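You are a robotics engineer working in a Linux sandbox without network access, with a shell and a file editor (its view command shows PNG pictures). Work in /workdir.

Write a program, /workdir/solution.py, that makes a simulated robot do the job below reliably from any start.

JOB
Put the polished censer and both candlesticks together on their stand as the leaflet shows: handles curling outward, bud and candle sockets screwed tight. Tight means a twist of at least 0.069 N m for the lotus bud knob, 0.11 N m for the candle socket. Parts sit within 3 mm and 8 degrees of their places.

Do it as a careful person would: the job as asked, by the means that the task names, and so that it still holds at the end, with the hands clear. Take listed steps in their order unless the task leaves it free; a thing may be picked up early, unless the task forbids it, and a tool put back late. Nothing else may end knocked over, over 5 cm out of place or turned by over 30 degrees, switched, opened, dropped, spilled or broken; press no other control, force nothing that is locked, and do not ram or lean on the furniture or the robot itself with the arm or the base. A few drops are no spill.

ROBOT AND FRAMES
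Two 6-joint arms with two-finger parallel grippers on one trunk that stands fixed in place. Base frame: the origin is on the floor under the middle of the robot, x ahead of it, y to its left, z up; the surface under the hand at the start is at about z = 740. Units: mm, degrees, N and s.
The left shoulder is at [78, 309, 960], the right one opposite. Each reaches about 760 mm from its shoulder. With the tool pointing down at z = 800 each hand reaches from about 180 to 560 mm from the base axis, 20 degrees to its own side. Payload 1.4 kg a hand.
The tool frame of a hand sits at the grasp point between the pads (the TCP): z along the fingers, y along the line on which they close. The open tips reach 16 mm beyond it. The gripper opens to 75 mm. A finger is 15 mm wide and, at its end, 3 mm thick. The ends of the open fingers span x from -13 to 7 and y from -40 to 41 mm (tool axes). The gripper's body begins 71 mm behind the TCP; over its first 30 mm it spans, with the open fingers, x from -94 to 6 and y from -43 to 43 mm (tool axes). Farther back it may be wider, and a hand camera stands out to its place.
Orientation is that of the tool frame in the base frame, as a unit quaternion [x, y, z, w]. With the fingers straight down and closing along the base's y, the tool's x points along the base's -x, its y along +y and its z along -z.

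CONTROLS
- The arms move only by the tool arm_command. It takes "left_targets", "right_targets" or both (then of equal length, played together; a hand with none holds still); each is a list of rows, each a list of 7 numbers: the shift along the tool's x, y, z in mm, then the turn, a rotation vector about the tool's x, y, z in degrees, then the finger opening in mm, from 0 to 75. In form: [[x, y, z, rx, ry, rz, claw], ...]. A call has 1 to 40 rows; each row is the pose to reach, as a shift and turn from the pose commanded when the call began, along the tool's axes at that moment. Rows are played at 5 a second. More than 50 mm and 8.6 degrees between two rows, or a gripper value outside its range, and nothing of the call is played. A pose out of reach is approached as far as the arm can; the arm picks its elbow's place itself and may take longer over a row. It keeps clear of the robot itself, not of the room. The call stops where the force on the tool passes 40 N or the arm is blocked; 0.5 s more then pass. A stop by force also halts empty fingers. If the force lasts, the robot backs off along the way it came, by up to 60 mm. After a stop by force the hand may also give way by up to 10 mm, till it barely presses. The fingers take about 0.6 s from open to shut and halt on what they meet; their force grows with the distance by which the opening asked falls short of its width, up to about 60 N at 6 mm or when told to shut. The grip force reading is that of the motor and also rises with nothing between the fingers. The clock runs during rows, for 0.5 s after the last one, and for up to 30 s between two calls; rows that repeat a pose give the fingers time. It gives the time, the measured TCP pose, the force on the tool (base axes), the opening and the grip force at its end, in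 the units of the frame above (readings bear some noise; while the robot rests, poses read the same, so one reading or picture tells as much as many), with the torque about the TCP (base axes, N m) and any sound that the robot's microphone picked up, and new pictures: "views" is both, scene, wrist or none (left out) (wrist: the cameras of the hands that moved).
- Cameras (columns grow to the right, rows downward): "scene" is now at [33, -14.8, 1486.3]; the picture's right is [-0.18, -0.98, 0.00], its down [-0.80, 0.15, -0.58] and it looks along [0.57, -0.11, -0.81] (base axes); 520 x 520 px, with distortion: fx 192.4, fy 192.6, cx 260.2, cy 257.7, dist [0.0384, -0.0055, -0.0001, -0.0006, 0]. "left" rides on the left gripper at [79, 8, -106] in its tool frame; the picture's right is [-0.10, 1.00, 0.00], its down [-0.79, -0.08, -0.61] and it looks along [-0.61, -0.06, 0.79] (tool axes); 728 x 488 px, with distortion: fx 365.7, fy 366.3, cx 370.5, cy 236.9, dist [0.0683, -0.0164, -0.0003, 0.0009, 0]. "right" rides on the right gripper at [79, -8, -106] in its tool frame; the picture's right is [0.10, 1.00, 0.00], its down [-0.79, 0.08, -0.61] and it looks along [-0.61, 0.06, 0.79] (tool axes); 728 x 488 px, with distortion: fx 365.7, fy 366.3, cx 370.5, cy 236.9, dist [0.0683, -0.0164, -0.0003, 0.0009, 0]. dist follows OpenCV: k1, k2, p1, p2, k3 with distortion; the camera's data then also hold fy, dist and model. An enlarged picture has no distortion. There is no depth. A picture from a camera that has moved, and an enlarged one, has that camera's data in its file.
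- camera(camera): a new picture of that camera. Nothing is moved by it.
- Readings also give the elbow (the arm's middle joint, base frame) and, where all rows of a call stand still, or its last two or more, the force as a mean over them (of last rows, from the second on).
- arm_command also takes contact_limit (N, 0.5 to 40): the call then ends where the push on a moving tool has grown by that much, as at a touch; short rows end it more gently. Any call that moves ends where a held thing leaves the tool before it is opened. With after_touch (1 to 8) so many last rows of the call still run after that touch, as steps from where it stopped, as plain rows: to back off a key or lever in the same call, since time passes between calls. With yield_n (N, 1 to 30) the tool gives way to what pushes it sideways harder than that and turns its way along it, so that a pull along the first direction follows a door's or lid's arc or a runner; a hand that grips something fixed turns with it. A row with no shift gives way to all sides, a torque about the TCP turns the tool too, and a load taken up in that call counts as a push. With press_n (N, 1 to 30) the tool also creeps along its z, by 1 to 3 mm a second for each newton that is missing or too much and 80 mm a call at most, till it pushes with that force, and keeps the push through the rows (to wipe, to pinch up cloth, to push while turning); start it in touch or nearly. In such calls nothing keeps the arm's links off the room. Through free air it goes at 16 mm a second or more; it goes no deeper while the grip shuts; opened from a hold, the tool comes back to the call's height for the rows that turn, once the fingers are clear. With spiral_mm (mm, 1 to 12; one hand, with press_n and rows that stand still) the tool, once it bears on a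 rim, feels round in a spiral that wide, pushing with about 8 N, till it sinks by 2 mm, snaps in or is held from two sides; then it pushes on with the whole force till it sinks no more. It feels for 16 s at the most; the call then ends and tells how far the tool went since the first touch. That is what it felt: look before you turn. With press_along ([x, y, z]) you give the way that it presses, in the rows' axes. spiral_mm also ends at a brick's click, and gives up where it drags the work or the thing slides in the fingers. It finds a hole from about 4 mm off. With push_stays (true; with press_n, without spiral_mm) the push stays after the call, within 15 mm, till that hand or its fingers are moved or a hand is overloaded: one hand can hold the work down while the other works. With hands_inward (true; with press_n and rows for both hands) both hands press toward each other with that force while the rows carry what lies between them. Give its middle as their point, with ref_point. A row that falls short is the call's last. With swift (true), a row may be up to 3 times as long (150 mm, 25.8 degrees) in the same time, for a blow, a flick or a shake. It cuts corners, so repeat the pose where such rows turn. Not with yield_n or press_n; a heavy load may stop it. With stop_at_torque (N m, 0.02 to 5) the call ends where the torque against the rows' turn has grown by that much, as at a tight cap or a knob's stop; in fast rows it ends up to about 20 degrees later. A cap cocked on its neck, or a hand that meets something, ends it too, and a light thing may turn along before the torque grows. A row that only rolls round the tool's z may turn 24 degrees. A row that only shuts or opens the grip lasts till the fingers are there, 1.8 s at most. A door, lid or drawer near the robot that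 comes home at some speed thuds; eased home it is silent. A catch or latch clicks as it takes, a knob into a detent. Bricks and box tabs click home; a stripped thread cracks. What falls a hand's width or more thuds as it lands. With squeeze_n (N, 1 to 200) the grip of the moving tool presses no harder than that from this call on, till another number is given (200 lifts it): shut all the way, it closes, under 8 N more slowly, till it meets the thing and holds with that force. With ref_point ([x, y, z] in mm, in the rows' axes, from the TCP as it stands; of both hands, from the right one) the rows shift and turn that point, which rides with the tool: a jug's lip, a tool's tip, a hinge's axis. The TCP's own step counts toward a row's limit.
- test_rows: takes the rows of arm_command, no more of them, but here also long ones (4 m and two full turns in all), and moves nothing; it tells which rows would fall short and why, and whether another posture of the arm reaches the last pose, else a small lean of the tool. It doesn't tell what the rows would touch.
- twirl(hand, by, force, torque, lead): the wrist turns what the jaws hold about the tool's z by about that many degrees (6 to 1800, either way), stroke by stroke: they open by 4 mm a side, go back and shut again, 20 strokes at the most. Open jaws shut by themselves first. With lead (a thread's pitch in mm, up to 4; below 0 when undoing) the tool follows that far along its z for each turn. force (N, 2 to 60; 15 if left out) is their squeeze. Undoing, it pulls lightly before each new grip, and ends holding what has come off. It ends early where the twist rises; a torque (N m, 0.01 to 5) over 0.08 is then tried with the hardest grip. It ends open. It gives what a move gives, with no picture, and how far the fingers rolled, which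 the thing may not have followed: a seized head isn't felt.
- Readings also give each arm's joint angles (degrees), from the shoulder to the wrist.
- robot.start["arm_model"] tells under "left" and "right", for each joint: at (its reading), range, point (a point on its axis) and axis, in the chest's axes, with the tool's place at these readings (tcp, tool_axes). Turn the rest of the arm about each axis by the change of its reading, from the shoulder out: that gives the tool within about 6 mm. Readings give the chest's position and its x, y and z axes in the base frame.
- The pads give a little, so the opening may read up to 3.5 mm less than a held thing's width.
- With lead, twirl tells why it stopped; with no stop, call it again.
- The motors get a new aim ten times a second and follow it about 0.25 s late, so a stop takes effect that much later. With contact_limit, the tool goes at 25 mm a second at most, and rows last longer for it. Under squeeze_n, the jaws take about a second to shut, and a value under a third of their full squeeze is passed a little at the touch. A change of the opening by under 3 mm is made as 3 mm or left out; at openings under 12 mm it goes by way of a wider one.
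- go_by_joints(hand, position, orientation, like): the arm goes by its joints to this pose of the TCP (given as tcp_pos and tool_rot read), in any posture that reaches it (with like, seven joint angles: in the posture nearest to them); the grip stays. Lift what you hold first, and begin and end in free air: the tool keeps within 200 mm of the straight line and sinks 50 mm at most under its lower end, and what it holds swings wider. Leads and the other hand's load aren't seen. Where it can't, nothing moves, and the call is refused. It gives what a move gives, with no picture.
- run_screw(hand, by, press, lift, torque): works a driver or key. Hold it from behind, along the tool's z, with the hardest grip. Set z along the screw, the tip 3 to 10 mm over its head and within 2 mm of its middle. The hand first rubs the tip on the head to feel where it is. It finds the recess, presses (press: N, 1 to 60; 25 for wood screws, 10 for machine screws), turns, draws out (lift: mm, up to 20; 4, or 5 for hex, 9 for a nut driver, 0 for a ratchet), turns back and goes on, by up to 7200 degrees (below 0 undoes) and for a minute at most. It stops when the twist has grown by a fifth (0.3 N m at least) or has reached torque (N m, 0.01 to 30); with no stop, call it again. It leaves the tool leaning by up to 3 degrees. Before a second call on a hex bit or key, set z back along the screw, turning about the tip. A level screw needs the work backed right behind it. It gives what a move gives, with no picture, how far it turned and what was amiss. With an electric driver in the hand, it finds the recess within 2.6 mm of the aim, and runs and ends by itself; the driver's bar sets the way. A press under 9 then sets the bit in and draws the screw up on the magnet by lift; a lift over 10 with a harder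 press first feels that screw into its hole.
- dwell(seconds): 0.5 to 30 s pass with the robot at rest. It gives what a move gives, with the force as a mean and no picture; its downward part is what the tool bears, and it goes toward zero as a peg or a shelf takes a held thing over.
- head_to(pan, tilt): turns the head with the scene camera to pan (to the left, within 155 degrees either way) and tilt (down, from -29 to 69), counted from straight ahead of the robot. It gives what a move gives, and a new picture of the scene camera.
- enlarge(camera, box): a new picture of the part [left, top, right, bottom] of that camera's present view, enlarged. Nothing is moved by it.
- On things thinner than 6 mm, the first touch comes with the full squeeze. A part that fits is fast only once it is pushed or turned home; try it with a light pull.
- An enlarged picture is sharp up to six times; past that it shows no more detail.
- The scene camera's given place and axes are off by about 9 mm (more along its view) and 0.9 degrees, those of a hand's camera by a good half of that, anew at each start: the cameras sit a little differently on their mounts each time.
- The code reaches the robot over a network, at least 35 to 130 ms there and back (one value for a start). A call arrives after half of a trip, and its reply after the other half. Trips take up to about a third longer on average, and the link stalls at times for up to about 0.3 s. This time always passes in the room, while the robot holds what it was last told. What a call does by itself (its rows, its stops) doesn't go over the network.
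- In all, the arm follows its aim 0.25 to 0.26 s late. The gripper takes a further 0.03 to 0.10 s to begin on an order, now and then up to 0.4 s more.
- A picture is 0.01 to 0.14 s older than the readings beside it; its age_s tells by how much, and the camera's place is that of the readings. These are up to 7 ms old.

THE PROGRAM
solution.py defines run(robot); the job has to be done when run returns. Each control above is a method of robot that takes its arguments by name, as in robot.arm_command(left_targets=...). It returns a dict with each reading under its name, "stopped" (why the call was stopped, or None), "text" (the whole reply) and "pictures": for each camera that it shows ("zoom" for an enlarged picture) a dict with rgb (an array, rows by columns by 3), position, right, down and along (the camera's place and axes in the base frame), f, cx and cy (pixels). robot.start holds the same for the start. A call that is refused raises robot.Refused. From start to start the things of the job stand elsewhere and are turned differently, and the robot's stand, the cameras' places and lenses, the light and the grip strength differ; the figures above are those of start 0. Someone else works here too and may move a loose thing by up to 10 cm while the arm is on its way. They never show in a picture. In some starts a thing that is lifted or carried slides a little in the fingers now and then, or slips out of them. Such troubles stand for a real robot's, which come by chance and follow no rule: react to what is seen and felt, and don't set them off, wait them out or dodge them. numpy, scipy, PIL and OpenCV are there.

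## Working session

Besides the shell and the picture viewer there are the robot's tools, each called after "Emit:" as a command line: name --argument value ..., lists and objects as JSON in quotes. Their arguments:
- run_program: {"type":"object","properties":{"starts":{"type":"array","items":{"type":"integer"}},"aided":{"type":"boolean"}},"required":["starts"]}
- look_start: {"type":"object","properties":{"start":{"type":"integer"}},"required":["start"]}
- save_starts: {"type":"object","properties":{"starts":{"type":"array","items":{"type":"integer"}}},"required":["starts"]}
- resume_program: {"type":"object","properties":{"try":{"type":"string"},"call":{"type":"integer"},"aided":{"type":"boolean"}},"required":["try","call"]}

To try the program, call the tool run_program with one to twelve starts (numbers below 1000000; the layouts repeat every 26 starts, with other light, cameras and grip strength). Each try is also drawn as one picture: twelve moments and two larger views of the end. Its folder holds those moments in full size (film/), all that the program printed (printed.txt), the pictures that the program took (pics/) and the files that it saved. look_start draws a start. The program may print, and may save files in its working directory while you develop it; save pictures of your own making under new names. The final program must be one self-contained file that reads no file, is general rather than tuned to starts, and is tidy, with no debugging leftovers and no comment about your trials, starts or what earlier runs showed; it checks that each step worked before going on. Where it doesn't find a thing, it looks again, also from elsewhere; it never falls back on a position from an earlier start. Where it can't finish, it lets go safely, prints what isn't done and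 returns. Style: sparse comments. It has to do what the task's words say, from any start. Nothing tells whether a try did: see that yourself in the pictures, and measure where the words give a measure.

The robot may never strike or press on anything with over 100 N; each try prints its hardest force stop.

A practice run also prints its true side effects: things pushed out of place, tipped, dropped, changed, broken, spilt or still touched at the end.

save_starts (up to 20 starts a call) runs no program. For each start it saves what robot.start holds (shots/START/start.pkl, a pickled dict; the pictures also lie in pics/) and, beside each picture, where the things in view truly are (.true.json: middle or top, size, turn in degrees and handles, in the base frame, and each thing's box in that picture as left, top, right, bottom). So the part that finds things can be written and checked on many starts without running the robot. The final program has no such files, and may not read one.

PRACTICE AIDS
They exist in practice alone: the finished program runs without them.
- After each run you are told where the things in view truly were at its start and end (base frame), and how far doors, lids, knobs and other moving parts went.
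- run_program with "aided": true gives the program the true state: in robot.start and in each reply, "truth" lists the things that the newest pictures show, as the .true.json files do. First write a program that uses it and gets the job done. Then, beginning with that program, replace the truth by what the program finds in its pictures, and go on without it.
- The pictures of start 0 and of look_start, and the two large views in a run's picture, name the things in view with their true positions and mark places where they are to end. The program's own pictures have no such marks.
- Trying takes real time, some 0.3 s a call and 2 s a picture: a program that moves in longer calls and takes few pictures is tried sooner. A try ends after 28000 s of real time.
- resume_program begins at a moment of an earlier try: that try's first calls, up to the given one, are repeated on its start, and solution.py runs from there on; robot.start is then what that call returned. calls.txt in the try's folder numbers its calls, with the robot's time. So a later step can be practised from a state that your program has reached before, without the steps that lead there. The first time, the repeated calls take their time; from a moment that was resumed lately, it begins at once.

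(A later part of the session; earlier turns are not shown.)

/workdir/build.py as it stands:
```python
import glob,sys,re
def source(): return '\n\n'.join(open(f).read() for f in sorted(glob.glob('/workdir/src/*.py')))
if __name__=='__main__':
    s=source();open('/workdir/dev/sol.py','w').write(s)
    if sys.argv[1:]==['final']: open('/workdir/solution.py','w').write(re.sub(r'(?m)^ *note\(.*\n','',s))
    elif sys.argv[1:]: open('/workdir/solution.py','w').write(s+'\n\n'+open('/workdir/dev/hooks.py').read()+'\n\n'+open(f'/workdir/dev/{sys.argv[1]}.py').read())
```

```bash
cd /workdir; cat src/f_plan.py
```

```text
# ---------------------------------------------------------------- choosing grasps

# For each part: how low the fingertips reach on it, and its width for each heading of the hand.
GRASPS = {'stand': (20.3, {-90: 52, 90: 52}), 'plinth': (15.5, {0: 48, 90: 66}),
          'bowl': (58.5, dict.fromkeys(range(0, 180, 15), 54)), 'lid': (7, {0: 56}), 'bud': (3.5, {0: 21}),
          'handle': (22, {0: 6, 180: 6, 90: 14, -90: 14}), 'foot': (42, {0: 6}), 'stem': (22, {0: 24}), 'dish': (3.5, {0: 56}),
          'socket': (8, {0: 22})}
WALL = shift(62.5)
KEEP_OFF = dict(foot=85, bowl=75, block=75, leaflet=0)
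FINGERTIP = np.array([(6.1, 0, 14), (3.8, 0, 16), (-4.6, 0, 16), (-9.1, 0, 14)])
LAID = ROLLING | {'handle'}
SPARE, STOPOVER, EDGEWISE = 14, 5, 10


@cache
def grasps(kind):
    """Tool poses in the part's frame, by grasp and symmetric copy, and each grasp's width."""
    floor, widths = GRASPS[kind]
    found = []
    for heading, lean in product(widths, range(-135, 140, 5)):
        edgewise = kind == 'handle' and heading % 180 > 0
        least = {'stand': -10, 'foot': -55}.get(kind, -35)
        if not (abs(lean) > 50 if edgewise else kind in LAID or least <= lean < 70):
            continue
        # The fingertips must not reach past the side on which the part may be lying.
        G = ry(180 - lean) @ shift(*-PAD)
        tip, way = apply(G, FINGERTIP), np.sign(lean) * (kind in LAID and abs(lean) > 25)
        back = way * max((way * tip[:, 0]).max() - (1.2 if edgewise else 4.7 if kind == 'handle' else 7.3), 0)
        G = rz(heading) @ shift(-back, 0, floor - 5 * edgewise - tip[:, 2].min()) @ G
        G = shift(2.2) @ G if kind == 'handle' else G
        found.append((WALL @ G if kind == 'stand' else G, widths[heading]))
    for a, b in product((0, 5, 10), (90, -90)) if kind in SCREWED else ():
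        found.append((shift(*SHAPES[kind].mid) @ rz(a) @ rx(b) @ shift(*-PAD - (1, 0, 2.5)), SHAPES[kind].hi[2]))
    return symmetries(kind) @ np.array([G for G, _ in found])[:, None], np.array([width for _, width in found])


def opened(width):
    """How far the fingers open round a part."""
    return np.minimum(width + np.minimum(SPARE, 1.5 * width), 75)


def lean_of(tools):
    return np.degrees(np.arctan2(-tools[..., 2, 0], -tools[..., 2, 2]))


def steep(tools, slack):
    return (tools[..., 2, 2] < -.4 + .04 * slack) & (abs(tools[..., 2, 1]) < (.3, .35, .7)[slack])


def tool_costs(arm, tools, width, relief, rise, slack=False):
    """How awkward each tool pose is to reach from above; infinite where it cannot be done.

    Plans keep a reserve, which slack frees once the part is in the hand.
    """
    costs = np.full(tools.shape[:-2], np.inf)
    at = np.nonzero(steep(tools, slack))
    T, width = tools[at], np.broadcast_to(width, costs.shape)[at]
    q = arm.solve(np.array([T, shift(z=rise) @ T]))
    room, bend = margin(q).min(0), np.nan_to_num(q[..., 2]).min(0) - KINK
    ok = (room > 5 - 3 * slack) & (bend > 16 - 6 * slack)
    T, (q, raised), width, at = T[ok], q[:, ok], width[ok], tuple(i[ok] for i in at)
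    cost = ((np.maximum(14 - room[ok], 0) / 6) ** 2 + (np.maximum(50 - bend[ok], 0) / 18) ** 2 + (q[:, 4] / 50) ** 2
            + (q[:, 5] / 110) ** 2 + ((lean_of(T) - 12) / 30) ** 2 + (T[:, 2, 1] / .2) ** 2)
    for i in np.array_split(np.arange(len(T)), 1 + len(T) // 1000) if len(T) else ():
        shut, free, wide = (relief.under_fingers(T[i], gap, slack) for gap in
                            (width[i], opened(width[i]), width[i] + SPARE + 10))
        hand = relief.under_hand(T[i])
        clear = (np.minimum(shut, free) > 1.5 - 1.5 * slack) & (hand > 8 - 4 * slack)
        clear &= clear_of_robot(arm, np.array([q[i], raised[i]]), 8 - 7 * slack).all(0)
        cost[i] += np.where(clear, (np.maximum(25 - hand, 0) / 12) ** 2 + 2 * (wide < 1.5), np.inf)
    costs[at] = cost
    return costs


def headroom(kind, T):
    """How far above its grasp the hand is clear of a part."""
    shape = SHAPES[kind]
    return max(25, .7 * shape.radius) if (tilt(T) > 30).any() else shape.hi[2] - GRASPS[kind][0] + 16


def site_costs(bench, kind, T, relief, rise=None):
    """Costs of a part at T, or at each of several like poses, by arm, grasp and copy."""
    G, widths = grasps(kind)
    tools, rise = T[..., None, None, :, :] @ G, rise or headroom(kind, T)
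    costs = np.min([np.stack([tool_costs(arm, tools, widths[:, None], relief, rise, slack) for arm in bench.arms], -3)
                    + 15 * slack for slack in {False, bench.setbacks > 1}], 0)
    if kind == 'handle':
        costs += EDGEWISE * (widths[:, None] > 6)
    return costs + .4 * bench.setbacks * bench.rng.random(costs.shape[-3:])


def for_turning(costs):
    """Costs of the copies of a grasp as the middle of a stroke."""
    return np.mean([np.roll(costs, k, -1) for k in range(-2, 3)], 0)


def free_places(bench, kind, relief, barred, lying):
    """Poses in which a part could be set down on the table."""
    shape, places = SHAPES[kind], []
    radius = norm(shape.corners[:, :2], axis=1).max() + 12
    disc = radius * np.array([(0, 0, 0)] + [(r * np.cos(a), r * np.sin(a), 0) for r in (.5, 1) for a in np.arange(12) * .52])
    for x, y in product(np.arange(150, 600, 30), np.arange(-540, 541, 30)):
        X = disc + (x, y, TABLE)
        if relief.above(X, relief.coarse) > -1 and bench.on_top(X[:1], radius + 45) and not barred(kind, X[0]):
            places.append(shift(x, y))
    sides = FALLEN[kind][:1 if kind in ROUND else None] if lying else [np.eye(4)]
    ways = [rz(a) @ side for side in sides for a in range(0, 360 if lying or kind not in ROUND else 1, 30)]
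    poses = [resting(kind, P @ R @ shift(*-shape.mid)) for P in places for R in ways]
    return np.array([poses[i] for i in bench.rng.permutation(len(poses))[:160]]).reshape(-1, 4, 4)


def landings(arm, kind, grip, width, places, relief, slack=False):
    """Tool poses that set a held part down, by place, spin and slant, with their costs.

    A part that rights itself may be let go a little aslant, and any part a little above the table.
    """
    slants = np.arange(-15, 16, 5) if kind in ROLLING | {'foot'} else np.zeros(1)
    tools = (places[:, None] @ symmetries(kind) @ inv(grip) @ shift(*PAD))[:, :, None] @ ry(slants) @ shift(*-PAD)
    costs = np.full(tools.shape[:3], np.inf)
    at = np.nonzero(steep(tools, slack))
    low = apply(tools[at] @ grip, SHAPES[kind].corners[::3])[..., 2].min(-1)
    lift = (low + 2.5 - apply(tools[at], FINGERTIP)[..., 2].min(-1)).clip(0, 3)
    tools[at] = shift(z=TABLE - low + lift) @ tools[at]
    costs[at] = tool_costs(arm, tools[at], width, relief, 25, slack) + .3 * (slants[at[2]] / 5) ** 2 + .2 * lift
    return tools, costs


def seat_costs(bench, kind, seat):
    costs = site_costs(bench, kind, seat.pose, bench.relief([occupant(bench.things, seat)]), seat.depth + 25)
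    if kind in SCREWED:
        costs = np.where(grasps(kind)[0][..., 2, 2] < -.72, for_turning(costs), np.inf)
    return 2 * costs.min(-1)


def near(stands, reserve=15, tools=np.zeros((0, 4, 4)), track=np.zeros((0, 3))):
    """A test of whether a part is in the way of a stand, or of the hand, at one of these poses, or on a track."""
    hull = apply(tools, np.r_[HAND_HULL, FINGER_HULL + (0, 37, 0), FINGER_HULL - (0, 41, 0)]).reshape(-1, 3)
    hull = np.r_[hull, track]

    def barred(kind, X):
        local, size = abs(apply(inv(stands), X[None])[..., 0, :2]), SHAPES[kind].hi
        low = hull[hull[:, 2] < TABLE + size[2] + 10 + reserve]
        return ((local < SHAPES['stand'].hi[:2] + KEEP_OFF.get(kind, 55) + reserve).all(-1).any()
                or (norm((low - X)[:, :2], axis=1) < size[0] + 20 + reserve).any())
    return barred


def relief_at_turn(bench, thing):
    """The table as it will be when it is this part's turn, without the part."""
    built = bench.all('stand')
    for kind, (base, places, _) in STEPS.items():
        built += [Thing(kind, t.T @ T) for t in built if t.kind == base for T in places]
        if kind == thing.kind:
            break
    used = {t.kind for t in built} - {thing.kind}
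    return Relief(built + [t for t in bench.things if t is not thing and t.kind not in used])


Move = namedtuple('Move', 'cost arm tool width places onward', defaults=(None, None))


def route(bench, thing, goal, barred, stopover=True):
    """The first move of the best way to take a part to a goal, given as costs by arm and grasp.

    Without a goal, any place will do from which it can be taken later, upright if possible.
    """
    kind, relief = thing.kind, bench.relief([thing])
    start = site_costs(bench, kind, thing.T, relief)
    G, widths = grasps(kind)
    # The curl of an upright handle keeps the fingers from coming down on its edges.
    curl = np.where((widths > 6) & (kind == 'handle'), np.inf, 0)
    take = start.min(-1) + (curl if tilt(thing.T) < 30 else 0)

    def move(a, g, cost, *stop):
        return Move(take[a, g] + cost, bench.arms[a], G[g, start[a, g].argmin()], widths[g], *stop)

    total = take + (np.inf if goal is None else goal)
    a, g = np.unravel_index(total.argmin(), total.shape)
    best = move(a, g, np.inf if goal is None else goal[a, g])
    if best.cost < STOPOVER + 2 or not stopover:
        return best
    if kind == 'handle' and goal is not None:
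        seats = [s for s in handle_stations(bench.things) if occupant(bench.things, s) in (None, thing)]
        there = site_costs(bench, kind, np.array([s.pose for s in seats]).reshape(-1, 4, 4), relief).min(-1)
        onward = STOPOVER + (there + curl + goal).min((1, 2))
        hops = STOPOVER + (there[:, None] + curl + there).min((2, 3))
        for _ in range(2):
            onward = np.minimum(onward, (hops + onward).min(1, initial=np.inf))
        for seat, costs in zip(seats, there + onward[:, None, None]):
            a, g = np.unravel_index((take + costs).argmin(), take.shape)
            best = min(best, move(a, g, costs[a, g], seat), key=lambda m: m.cost)
        goal = np.minimum(goal, (there + onward[:, None, None]).min(0, initial=np.inf))
    for lying in [False] * (kind != 'handle') + [True] * (kind in LAID):
        if lying and (best.cost < 2 * STOPOVER + 5 or kind == 'handle' and thing.base):
            break
        places = free_places(bench, kind, relief, barred, lying)
        there = site_costs(bench, kind, places, relief_at_turn(bench, thing) if goal is None else relief).min(-1)
        if lying and kind in ROLLING:
            raising = abs(G[:, 0, 2, 2] + np.cos(np.radians(45))) < .05
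            onward = 2 * STOPOVER + 4 + np.where(raising, there, np.inf).min((1, 2))
        else:
            onward = STOPOVER + (there + (0 if goal is None else goal)).min((1, 2))
        onward += norm(places[:, :2, 3] - thing.T[:2, 3], axis=1) / 250
        places, onward = (x[np.argsort(onward)[:60]] for x in (places, onward))
        for a, g in zip(*np.nonzero(take + onward.min(initial=np.inf) < best.cost)):
            costs = landings(bench.arms[a], kind, inv(G[g, 0]), widths[g], places, relief)[1].min((1, 2)) + onward
            best = min(best, move(a, g, costs.min(), places, onward), key=lambda m: m.cost)
    return best


def next_move(bench, kind):
    """The part of this kind to take next, its move and the seat that it is meant for."""
    barred = near(bench.all('stand')[0].T)
    for seat in open_seats(bench.things, kind):
        goal = seat_costs(bench, kind, seat)
        loose = [t for t in bench.all(kind) if not t.home and occupant(bench.things, seat) in (None, t)]
        for stopover in False, True:
            moves = {t: route(bench, t, goal, barred, stopover) for t in loose}
            thing = min(moves, key=lambda t: moves[t].cost, default=None)
            if thing and moves[thing].cost < (np.inf if stopover else STOPOVER + 2):
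                return thing, moves[thing], seat
    raise Trouble(f'no {kind} is within reach')


def rehearse(bench):
    """The cost of the hardest step, were the set built with the stand where it is."""
    trial, worst = copy(bench), 0
    trial.things = [t for t in bench.things if t.home or t.kind in ('block', 'leaflet', 'handle')
                    and not (t.base and out_of_reach(bench, t.base))]
    for kind in STEPS:
        while seats := open_seats(trial.things, kind):
            seat = seats[0]
            cost = seat_costs(trial, kind, seat).min()
            if kind == 'handle' and any(not t.home for t in trial.all(kind)):
                try:
                    thing, move, seat = next_move(trial, kind)
                except Trouble:
                    return np.inf
                trial.things.remove(thing)
                cost = move.cost - 2 * STOPOVER
            part, worst = Thing(kind, seat.pose), max(worst, cost)
            part.base, part.home = seat.base, True
            trial.things.append(part)
    return worst


def stand_move(bench):
    """The next move toward a place for the stand at which each handle goes straight into its ear."""
    stand, loose = bench.all('stand')[0], loose_parts(bench)
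    fixed, relief = bench.relief([stand, *loose]), bench.relief([stand])
    grid = product(range(340, 540, 20), range(-160, 161, 20), range(0, 180, 12))
    places = np.array([shift(x, y, TABLE) @ rz(a) for x, y, a in grid])
    # A stand that lies aslant hides what it lies on.
    plan, taken = stand.shape.rough * [1.1, 1.35, 0], bench.relief(loose) if tilt(stand.T) > 1 else fixed
    places = places[[bench.on_top(apply(T, stand.shape.corners[:4]), 25)
                     and taken.above(apply(T, plan), taken.coarse) > -1 for T in places]]

    def costs(kind, T, rise=None):
        return site_costs(bench, kind, places @ T, fixed, rise).min(-1)

    def holding(T):
        return np.minimum(site_costs(bench, 'stand', T, relief), site_costs(bench, 'stand', T, fixed) + 3)

    take = np.min([site_costs(bench, 'handle', t.T, bench.relief([t, *loose])).min(-1) for t in bench.all('handle')], 0)
    total = sum((take.clip(0, 30) + 2 * costs('handle', shift(z=34) @ T, 60)).min((1, 2)) for T in STEPS['handle'][1])
    far = np.maximum(norm((places - stand.T)[:, :2, 3], axis=1) / 45, abs(wrap(yaw(places) - yaw(stand.T), 180)) / 27)
    total += 4 * (far > 1) + .2 * far + [3 * sum(near(T, 0)(t.kind, t.centre) for t in loose) for T in places]
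    best, start = np.argsort(total)[:150], holding(stand.T)
    places, total = places[best], total[best]
    total += sum(costs('foot', shift(z=95) @ T, 30).min((1, 2)) for T in STEPS['foot'][1])
    end = holding(places)
    total = total[:, None, None] + start.min(-1) + end.min(-1)
    if np.isinf(total.min(initial=np.inf)):
        raise Trouble('there is no better place for the stand')
    i, a, g = np.unravel_index(total.argmin(), total.shape)
    (G, widths), stands = grasps('stand'), np.array([stand.T, places[i]])
    tools = G[g, [start[a, g].argmin(), end[i, a, g].argmin()]]
    blocking = [t for t in loose if near(places[i], 0)(t.kind, t.centre)
                or np.isinf(tool_costs(bench.arms[a], stands @ tools, widths[g], Relief([t]), 25)).any()]
    if blocking:
        return clear_away(bench, blocking, near(stands, tools=stands @ tools))
    return stand, Move(total.min(), bench.arms[a], tools[0], widths[g], places[[i]], 0), None


def loose_parts(bench):
    return [t for t in bench.things if t.kind in STEPS and not t.base]


def clear_away(bench, things, barred):
    moves = {t: route(bench, t, None, barred) for t in things}
    thing = min(moves, key=lambda t: moves[t].cost, default=None)
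    if not thing or np.isinf(moves[thing].cost):
        raise Trouble('nothing can be cleared away')
    return thing, moves[thing], None


def best_shove(bench, things):
    """The part, the arm and the first and last tool pose of a push with shut fingers that brings it into the open."""
    options = []
    for thing, way in product(things, rz(np.arange(0, 360, 15))):
        X, ahead, rest = apply(thing.T, thing.shape.rough), way[:3, 0], bench.relief([thing])
        if any(rest.above(X + s * ahead, rest.bare) < -3 for s in (15, 30, 45)) or not bench.on_top(X + 45 * ahead, 40):
            continue
        low = X[X[:, 2] < X[:, 2].min() + 20]
        tip = low.mean(0) + ahead * ((low - low.mean(0)) @ ahead).min() - 14 * ahead
        tips = shift(*tip[:2], X[:, 2].min() + 5) @ way @ rz(np.arange(0, 360, 30))[:, None] @ ry(180 - np.arange(-20, 61, 10))
        path = np.array([shift(*s * ahead) @ tips @ shift(z=-16) for s in (0, 28, 56)])
        then = min(site_costs(bench, thing.kind, shift(*45 * ahead) @ thing.T, rest).min(), 30)
        for arm in bench.arms:
            costs = tool_costs(arm, path[0], 0, bench.relief(), 40, True) + tool_costs(arm, path, 0, rest, 40, True).max(0)
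            costs += 3 * abs(tips[..., :3, 0] @ ahead)
            i, j = np.unravel_index(costs.argmin(), costs.shape)
            options.append((costs.min() + then, thing, arm, path[0, i, j], path[-1, i, j]))
    cost, *shove = min(options, key=lambda option: option[0], default=[np.inf])
    if np.isinf(cost):
        raise Trouble('nothing can be pushed into the open')
    return shove


Tow = namedtuple('Tow', 'part move end')


def stretches(bench, part):
    """Last-resort holds on a far part with the very fingertips, and how the part turns as they shut on it."""
    flat, top = part.kind in ('handle', 'plinth'), part.shape.hi[2]
    spots = apply(part.T, np.array([(3, 0, 34)] if part.kind == 'handle' else [(0, 0, 8), (0, 0, top - 8)]))
    relief, width = bench.relief([part, *loose_parts(bench)]), GRASPS[part.kind][1][0] - 4 * (not flat)
    for arm, spot in product(bench.arms, spots):
        x, y = spot[:2] - ROOT[arm.hand][:2, 3]
        turns = rz(np.degrees(np.arctan2(y, x)) + np.arange(-30, 31, 5))[:, None] @ ry(180 - np.arange(30, 71, 3))
        turns = (turns[:, :, None] @ rz(np.arange(-45, 46, 5))).reshape(-1, 4, 4)
        tools = (shift(*spot) @ shift(z=np.arange(0, 7, 2))[:, None] @ turns @ shift(z=-12)).reshape(-1, 4, 4)
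        across = tools[:, :3, 1] @ part.T[:3, :3]
        twist = flat * wrap(np.degrees(np.arctan2(-across[:, 0], across[:, 1])), 180)
        ok = np.flatnonzero((abs(across[:, 2]) < .15) & (abs(twist) < 28))
        costs = tool_costs(arm, tools[ok], width, relief, 25, 2) + abs(twist[ok]) / 8 + ok // len(turns)
        for cost, i in sorted(zip(costs, ok))[:4]:
            if cost < np.inf:
                yield Move(cost, arm, inv(part.T) @ tools[i], width), part.T @ rz(twist[i]) @ inv(part.T)


def best_tow(bench, thing, rate):
    """A pull by a part, or by a handle in the block, toward a pose with a good rating; or a move that clears its way."""
    group, loose = [t for t in bench.things if thing in t.chain()], [t for t in loose_parts(bench) if t is not thing]
    cluttered, fixed, options = bench.relief(group), bench.relief(group + loose), []
    steps = np.array([(*far * way[:3, 0], 0, 0, angle) for far, way, angle in
                      product(range(20, 141, 20), rz(np.arange(0, 360, 15)), (-20, 0, 20))])
    for part in [t for t in group if t.kind != 'block']:
        paths = np.array([[nudge(np.eye(4), step * u, part.centre) for step in steps] for u in np.linspace(0, 1, 6)])
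        for move, twist in sorted(stretches(bench, part), key=lambda pair: pair[0].cost)[:2]:
            tools, poses = shift(z=2) @ paths @ part.T @ move.tool, paths @ twist @ thing.T
            tracks = apply(poses[1:], thing.shape.rough)
            costs = move.cost + norm(steps, axis=1) / 40 + [0 if bench.on_top(X, 15) else np.inf for X in tracks[-1]]
            costs += np.min([np.where(relief.above(tracks, relief.coarse).min(0) > -3, penalty, np.inf)
                             + tool_costs(move.arm, tools[1:], move.width, relief, 25, 2).max(0)
                             for relief, penalty in ((cluttered, 0), (fixed, 12))], 0)
            ok = np.flatnonzero(costs < np.inf)
            if len(ok):
                costs[ok] += rate(poses[-1, ok])
                i = costs.argmin()
                options.append((costs[i], Tow(part, move, tools[-1, i]), tools[:, i], tracks[:, i].reshape(-1, 3)))
    cost, *plan = min(options, key=lambda option: option[0], default=[np.inf])
    if np.isinf(cost):
        raise Trouble(f'the {thing.kind} cannot be towed')
    tow, tools, track = plan
    blocking = [t for t, relief in ((t, Relief([t])) for t in loose) if relief.above(track, relief.coarse) < -3
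                or np.isinf(tool_costs(tow.move.arm, tools, tow.move.width, relief, 25, 2)).any()]
    note('tow plan', thing.kind, cost, tow.move.cost, tow.move.arm.hand, between(tools[0], tools[-1]), tow.move.arm.solve(tools[0]).round(), tools[0][2, :3], [t.kind for t in blocking])
    if blocking:
        return clear_away(bench, blocking, near(bench.all('stand')[0].T, tools=tools, track=track))
    return thing, tow, None


def fetch(bench):
    """A move toward having everything within reach, or the block back in its place once its handles are out."""
    for thing in loose_parts(bench) + bench.all('block') if bench.tows < 12 else ():
        if out_of_reach(bench, thing):
            with suppress(Trouble):
                return best_tow(bench, thing, lambda poses: reach_costs(bench, thing, poses))
    if bench.block_astray() and bench.tows < 16 and sum(t.home for t in bench.all('handle')) == NEEDED['handle']:
        return best_tow(bench, bench.all('block')[0], lambda poses: norm((poses - bench.block_place)[:, :2, 3], axis=1) / 2)
    raise Trouble('nothing can be fetched')


def distance_out(T):
    return np.min([norm(T[..., :2, 3] - root[:2, 3], axis=-1) for root in ROOT.values()], 0)


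def out_of_reach(bench, thing):
    return distance_out(thing.T) > 620 and reach_costs(bench, thing, thing.T[None])[0] > 20


def reach_costs(bench, thing, poses):
    """How hard it is to take a loose part, or the handles from their block, were it to lie at these poses."""
    parts = [t for t in bench.things if t.base is thing] if thing.kind == 'block' else [thing]
    relief, costs = bench.relief([thing, *parts, *loose_parts(bench)]), np.zeros(len(poses))
    for part in parts:
        there = poses @ inv(thing.T) @ part.T
        take = site_costs(bench, part.kind, there, relief)[..., (grasps(part.kind)[1] < 7) | (part.kind != 'handle'), :]
        costs += np.minimum(take.min((1, 2, 3)), 20 + distance_out(there) / 10)
    return costs


def hemmed_in(bench):
    """The loose parts that will be hard to get at once the set has grown beside them."""
    def cost(thing, relief):
        return site_costs(bench, thing.kind, thing.T, relief).min()

    return [t for t in loose_parts(bench) if t.lifts < 2 and near(bench.all('stand')[0].T, 120)(t.kind, t.centre)
            and cost(t, relief_at_turn(bench, t)) > cost(t, bench.relief([t])) + 8]


def with_room(bench, kind):
    """The next move for this kind of part or, where loose parts hinder it, a move that clears one of them away."""
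    def without(things):
        trial = copy(bench)
        trial.things = [t for t in bench.things if t not in things]
        return next_move(trial, kind)

    with suppress(Trouble):
        return without([])
    hindering = [t for t in loose_parts(bench) if t.kind != kind]
    wanted, move, _ = without(hindering)
    for thing in sorted(hindering, key=lambda t: -norm(t.centre - wanted.centre)):
        if len(hindering) > 1:
            with suppress(Trouble):
                move = without(set(hindering) - {thing})[1]
                hindering.remove(thing)
    in_the_way = near(bench.all('stand')[0].T, 40, wanted.T @ move.tool[None])
    return clear_away(bench, hindering, lambda kind, X: in_the_way(kind, X) or any(
        norm((t.centre - X)[:2]) < 90 * t.lifts for t in hindering))
```

```bash
cd /workdir; python build.py x9
```

```text
(no output)
```

Emit:
resume_program --try "061_start7" --call 43 --aided true

```text
start 7: the program ran to its end; ended at 296 s after 155 calls; force stops 5, the hardest at 46 N; side effects: none; picture: runs/063_start7/film.png
truly, at the start (base frame, mm): altar stand middle [458.0, -95.0, 752.0], turned -135.0 degrees; censer plinth middle [394.0, -9.0, 751.0], turned 130.0 degrees; censer bowl middle [333.0, -380.0, 774.0], turned -179.0 degrees; censer lid middle [497.0, -232.0, 758.0], turned 121.0 degrees; censer handle middle [802.0, 107.0, 779.0], turned -49.0 degrees; candlestick foot middle [585.0, 106.0, 794.0], turned 178.0 degrees; candlestick stem middle [704.0, 284.0, 767.0], turned -14.0 degrees; wax dish middle [669.0, 156.0, 746.0], turned -146.0 degrees; censer handle middle [759.0, 70.0, 779.0], turned -49.0 degrees; candlestick foot middle [230.0, -472.0, 794.0], turned 65.0 degrees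; candlestick stem middle [309.0, -50.0, 767.0], turned -35.0 degrees; wax dish middle [637.0, -144.0, 746.0], turned -66.0 degrees; lotus bud knob middle [481.0, 118.0, 750.0], turned -84.0 degrees; candle socket middle [751.0, -54.0, 751.0], turned -129.0 degrees; candle socket middle [293.0, -138.0, 751.0], turned -161.0 degrees; censer leaflet middle [640.0, -380.0, 873.0], turned -135.0 degrees
truly, at the end (base frame, mm): altar stand middle [458.0, -95.0, 752.0], turned -135.0 degrees; censer plinth middle [394.0, -9.0, 751.0], turned 130.0 degrees; censer bowl middle [333.0, -380.0, 774.0], turned -179.0 degrees; censer lid middle [497.0, -232.0, 758.0], turned 121.0 degrees; censer handle middle [802.0, 107.0, 779.0], turned -49.0 degrees; candlestick foot middle [585.0, 106.0, 794.0], turned 178.0 degrees; candlestick stem middle [704.0, 284.0, 767.0], turned -14.0 degrees; wax dish middle [669.0, 156.0, 746.0], turned -146.0 degrees; censer handle middle [759.0, 70.0, 779.0], turned -49.0 degrees; candlestick foot middle [230.0, -472.0, 794.0], turned 65.0 degrees; candlestick stem middle [309.0, -50.0, 767.0], turned -35.0 degrees; wax dish middle [450.0, -301.0, 746.0], turned -80.0 degrees; lotus bud knob middle [481.0, 118.0, 750.0], turned -84.0 degrees; candle socket middle [751.0, -54.0, 751.0], turned -129.0 degrees; candle socket middle [293.0, -138.0, 751.0], turned -161.0 degrees
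```

```bash
cd /workdir; cat dev/lg.sh; cut -c1-230 runs/063_start7/log.txt | grep -v "^ *[0-9.]* *[0-9]* *look\|fit " | head -120; tail -30 runs/063_start7/calls.txt | cut -c1-200
```

```text
#!/bin/bash
# usage: lg.sh run from to pattern
awk -v a=$2 -v b=$3 '{n=substr($1,2)+0} n>=a&&n<=b' /workdir/runs/$1/log.txt | grep -E "$4" | sed 's/s c[0-9]*\]/]/; s/err(tool axes)//; s/np.float64//g; s/\.0,/,/g; s/  */ /g' | cut -c1-${5:-150}
[54 66s c3] survey gone [] new ['leaf'] missing []
[54 66s c4] tow plan socket 41.79 16.79 right [-106.66  -55.      0.     -0.      0.    -20.  ] [ 19.  86.  25.  11. -11. -36.] [-0.7  -0.4  -0.59] ['dish']
[54 66s c4] bring dish right 6.88 [ 638.36 -140.14  746.5 ] True
[57 77s c4] look right True d [0.3 0.4 0.3 0.2 0.  0.1] bloc0.67/0.3 stan0.63/0.0 sock0.62/0.8 dish0.63/0.7 dish0.65/0.6
[57 77s c4] hover [-1.37  7.86  2.61  0.97  0.04  0.65]
[61 82s c4] look right True d [ 0.5 -0.2  1.2 -0.  -0.   0. ] sock0.53/0.9 dish0.62/0.6
[67 89s c4] look right True d [-0.2 -0.1  0.1 -0.   0.  -0. ] sock0.59/0.9 dish0.63/0.6
[68 90s c4] picked dish [ 0.8   0.84  2.12 -0.09 -0.31  0.02] 54.30 56
[70 92s c5] look right True d [-0.3 -0.6 -1.1 -0.3  0.   0. ] bloc0.52/0.1 stan0.76/0.0 sock0.33/0.7
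[70 92s c5] fits 433.16 0.63 [-1.2  0.1 -0.3 -0.2  0.4  0.1] 434.17 0.64 [-1.1  0.1 -0.5 -0.3  0.4  0.1]
[70 92s c5] held dish  gap 54.3 err(tool axes) [ 0.1 -2.7 -2.6] tilt 1 1
[73 98s c5] look right True d [-0.4  0.7 -0.3  0.3 -0.1 -0. ] bloc0.64/0.2 stan0.41/0.0 lid0.53/0.7 bowl0.10/0.0
[73 98s c5] fits 435.80 0.64 [-0.5 -0.1 -0.1  0.2 -1.  -0.2] 438.59 0.64 [-0.5 -0.1 -0.1  0.2 -1.1 -0.2]
[73 98s c5] held dish  gap 54.3 err(tool axes) [ 2.6 -1.9 -4.8] tilt 1 1
[77 104s c5] set down [-2.56 -0.    0.91 -0.01  0.58 -0.01] 0 0 6.39 [ 450. -300.  740.]
[80 108s c5] NOW dish [(array([671.91, 160.52, 746.5 ]), -1), (array([ 447.58, -300.12,  746.5 ]), 0)]
[80 108s c6] tow plan socket 29.76 16.75 right [-106.65  -55.      0.     -0.      0.    -20.  ] [ 19.  86.  26.  11. -11. -36.] [-0.7  -0.4  -0.59] []
[80 108s c6] STATE socket1
[83 115s c6] look right False d [ 0.   0.   0.2 -0.   0.  -0.1] bloc0.00/0.0 hand0.04/0.0 sock0.05/0.0 stem0.25/0.1 dish0.00/0.0
[83 115s c6] aslant socket 0.33 0.60 0.23 0.55 180.00 153.15 4.01
[83 115s c6] aslant socket 0.45 0.83 0.29 0.69 0.00 19.12 2.12
[83 115s c6] TROUBLE the socket is not where it was
[96 128s c7] survey gone [('socket', np.float64(0.0), np.float64(0.0))] new ['sock'] missing []
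[96 128s c8] tow plan socket 29.53 16.56 right [-106.58  -54.94    0.      0.     -0.    -20.  ] [ 19.  86.  26.  10. -11. -36.] [-0.7  -0.4  -0.59] []
[96 128s c8] STATE socket2
[99 140s c8] look right False d [ 0.  0.  0. -0.  0. -0.] bloc0.11/0.0 stem0.22/-0.0 dish0.49/0.4 sock0.65/0.8
[99 140s c9] aslant socket 0.54 1.10 0.57 1.09 87.00 83.84 0.31
[99 140s c9] aslant socket 0.31 0.36 0.24 0.32 87.00 95.69 2.16
[99 140s c9] aslant socket 0.21 0.54 0.24 0.55 87.00 76.57 1.32
[99 140s c9] TROUBLE the socket is not where it was
[112 154s c10] survey gone [('socket', np.float64(0.13), np.float64(0.04))] new ['sock'] missing []
[112 154s c11] tow plan socket 29.78 16.76 right [-106.69  -55.03    0.     -0.     -0.    -20.  ] [ 19.  86.  26.  11. -11. -36.] [-0.7  -0.4  -0.59] []
[112 154s c11] STATE socket3
[113 165s c11] TROUBLE the right arm stopped in row 39 (right hand): the force on the tool passed its limit at 40 N (the readings are from after the stop); the commanded pose is now the measured one
[126 177s c12] survey gone [] new [] missing []
[126 177s c13] tow plan socket 29.75 16.73 right [-106.68  -55.02    0.     -0.     -0.    -20.  ] [ 19.  86.  26.  11. -11. -36.] [-0.7  -0.4  -0.59] []
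[126 177s c13] STATE socket4
[127 188s c13] TROUBLE the right arm stopped in row 40 (right hand): the force on the tool passed its limit at 40 N (the readings are from after the stop); the commanded pose is now the measured one
[140 200s c14] survey gone [] new [] missing []
[140 200s c15] tow plan socket 29.71 16.70 right [-106.67  -55.01    0.     -0.     -0.    -20.  ] [ 19.  86.  26.  11. -11. -36.] [-0.7  -0.4  -0.59] []
[140 200s c15] STATE socket5
[141 212s c15] TROUBLE the right arm stopped in row 40 (right hand): the force on the tool passed its limit at 40 N (the readings are from after the stop); the commanded pose is now the measured one
[154 224s c15] survey gone [] new [] missing []
[154 224s c16] tow plan socket 29.68 16.67 right [-106.66  -55.01    0.     -0.      0.    -20.  ] [ 19.  86.  26.  11. -11. -36.] [-0.7  -0.4  -0.59] []
[154 224s c16] STATE socket6
[157 236s c16] look right True d [-0.7 -0.1 -1.3 -0.2  0.   0.2] bloc0.12/0.0 stem0.23/-0.1 dish0.49/0.3 sock0.67/0.9
[157 236s c16] hover [-15.55   1.09  -3.34   0.09  -0.47   1.31]
[157 236s c16] TROUBLE the right arm cannot reach that far
[170 248s c17] survey gone [('socket', np.float64(0.19), np.float64(0.1))] new ['sock'] missing []
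[170 248s c18] tow plan socket 30.03 16.99 right [-106.69  -55.03    0.      0.      0.    -20.  ] [ 19.  87.  25.  11. -11. -35.] [-0.7  -0.4  -0.59] []
[170 248s c18] STATE socket7
[171 259s c18] TROUBLE the right arm stopped in row 39 (right hand): the force on the tool passed its limit at 46 N (the readings are from after the stop); the commanded pose is now the measured one
[184 271s c19] survey gone [] new [] missing []
[184 271s c20] tow plan socket 29.99 16.95 right [-106.68  -55.02    0.      0.     -0.    -20.  ] [ 19.  86.  25.  11. -11. -35.] [-0.7  -0.4  -0.59] []
[184 271s c20] STATE socket8
[185 282s c20] TROUBLE the right arm stopped in row 39 (right hand): the force on the tool passed its limit at 40 N (the readings are from after the stop); the commanded pose is now the measured one
[198 294s c21] survey gone [] new [] missing []
[198 294s c21] STATE end
169 249.2 s enlarge
170 249.3 s enlarge
171 259.4 s arm_command
172 260.3 s go_by_joints
173 261.1 s go_by_joints
174 269.2 s arm_command
175 270.1 s go_by_joints
176 271.3 s head_to
177 271.4 s enlarge
178 271.6 s enlarge
179 271.7 s enlarge
180 271.9 s enlarge
181 272.0 s enlarge
182 272.1 s enlarge
183 272.3 s enlarge
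184 272.5 s enlarge
185 282.4 s arm_command
186 283.2 s go_by_joints
187 284.1 s go_by_joints
188 292.5 s arm_command
189 293.4 s go_by_joints
190 294.5 s head_to
191 294.6 s enlarge
192 294.8 s enlarge
193 294.9 s enlarge
194 295.1 s enlarge
195 295.2 s enlarge
196 295.4 s enlarge
197 295.5 s enlarge
198 295.6 s enlarge
```

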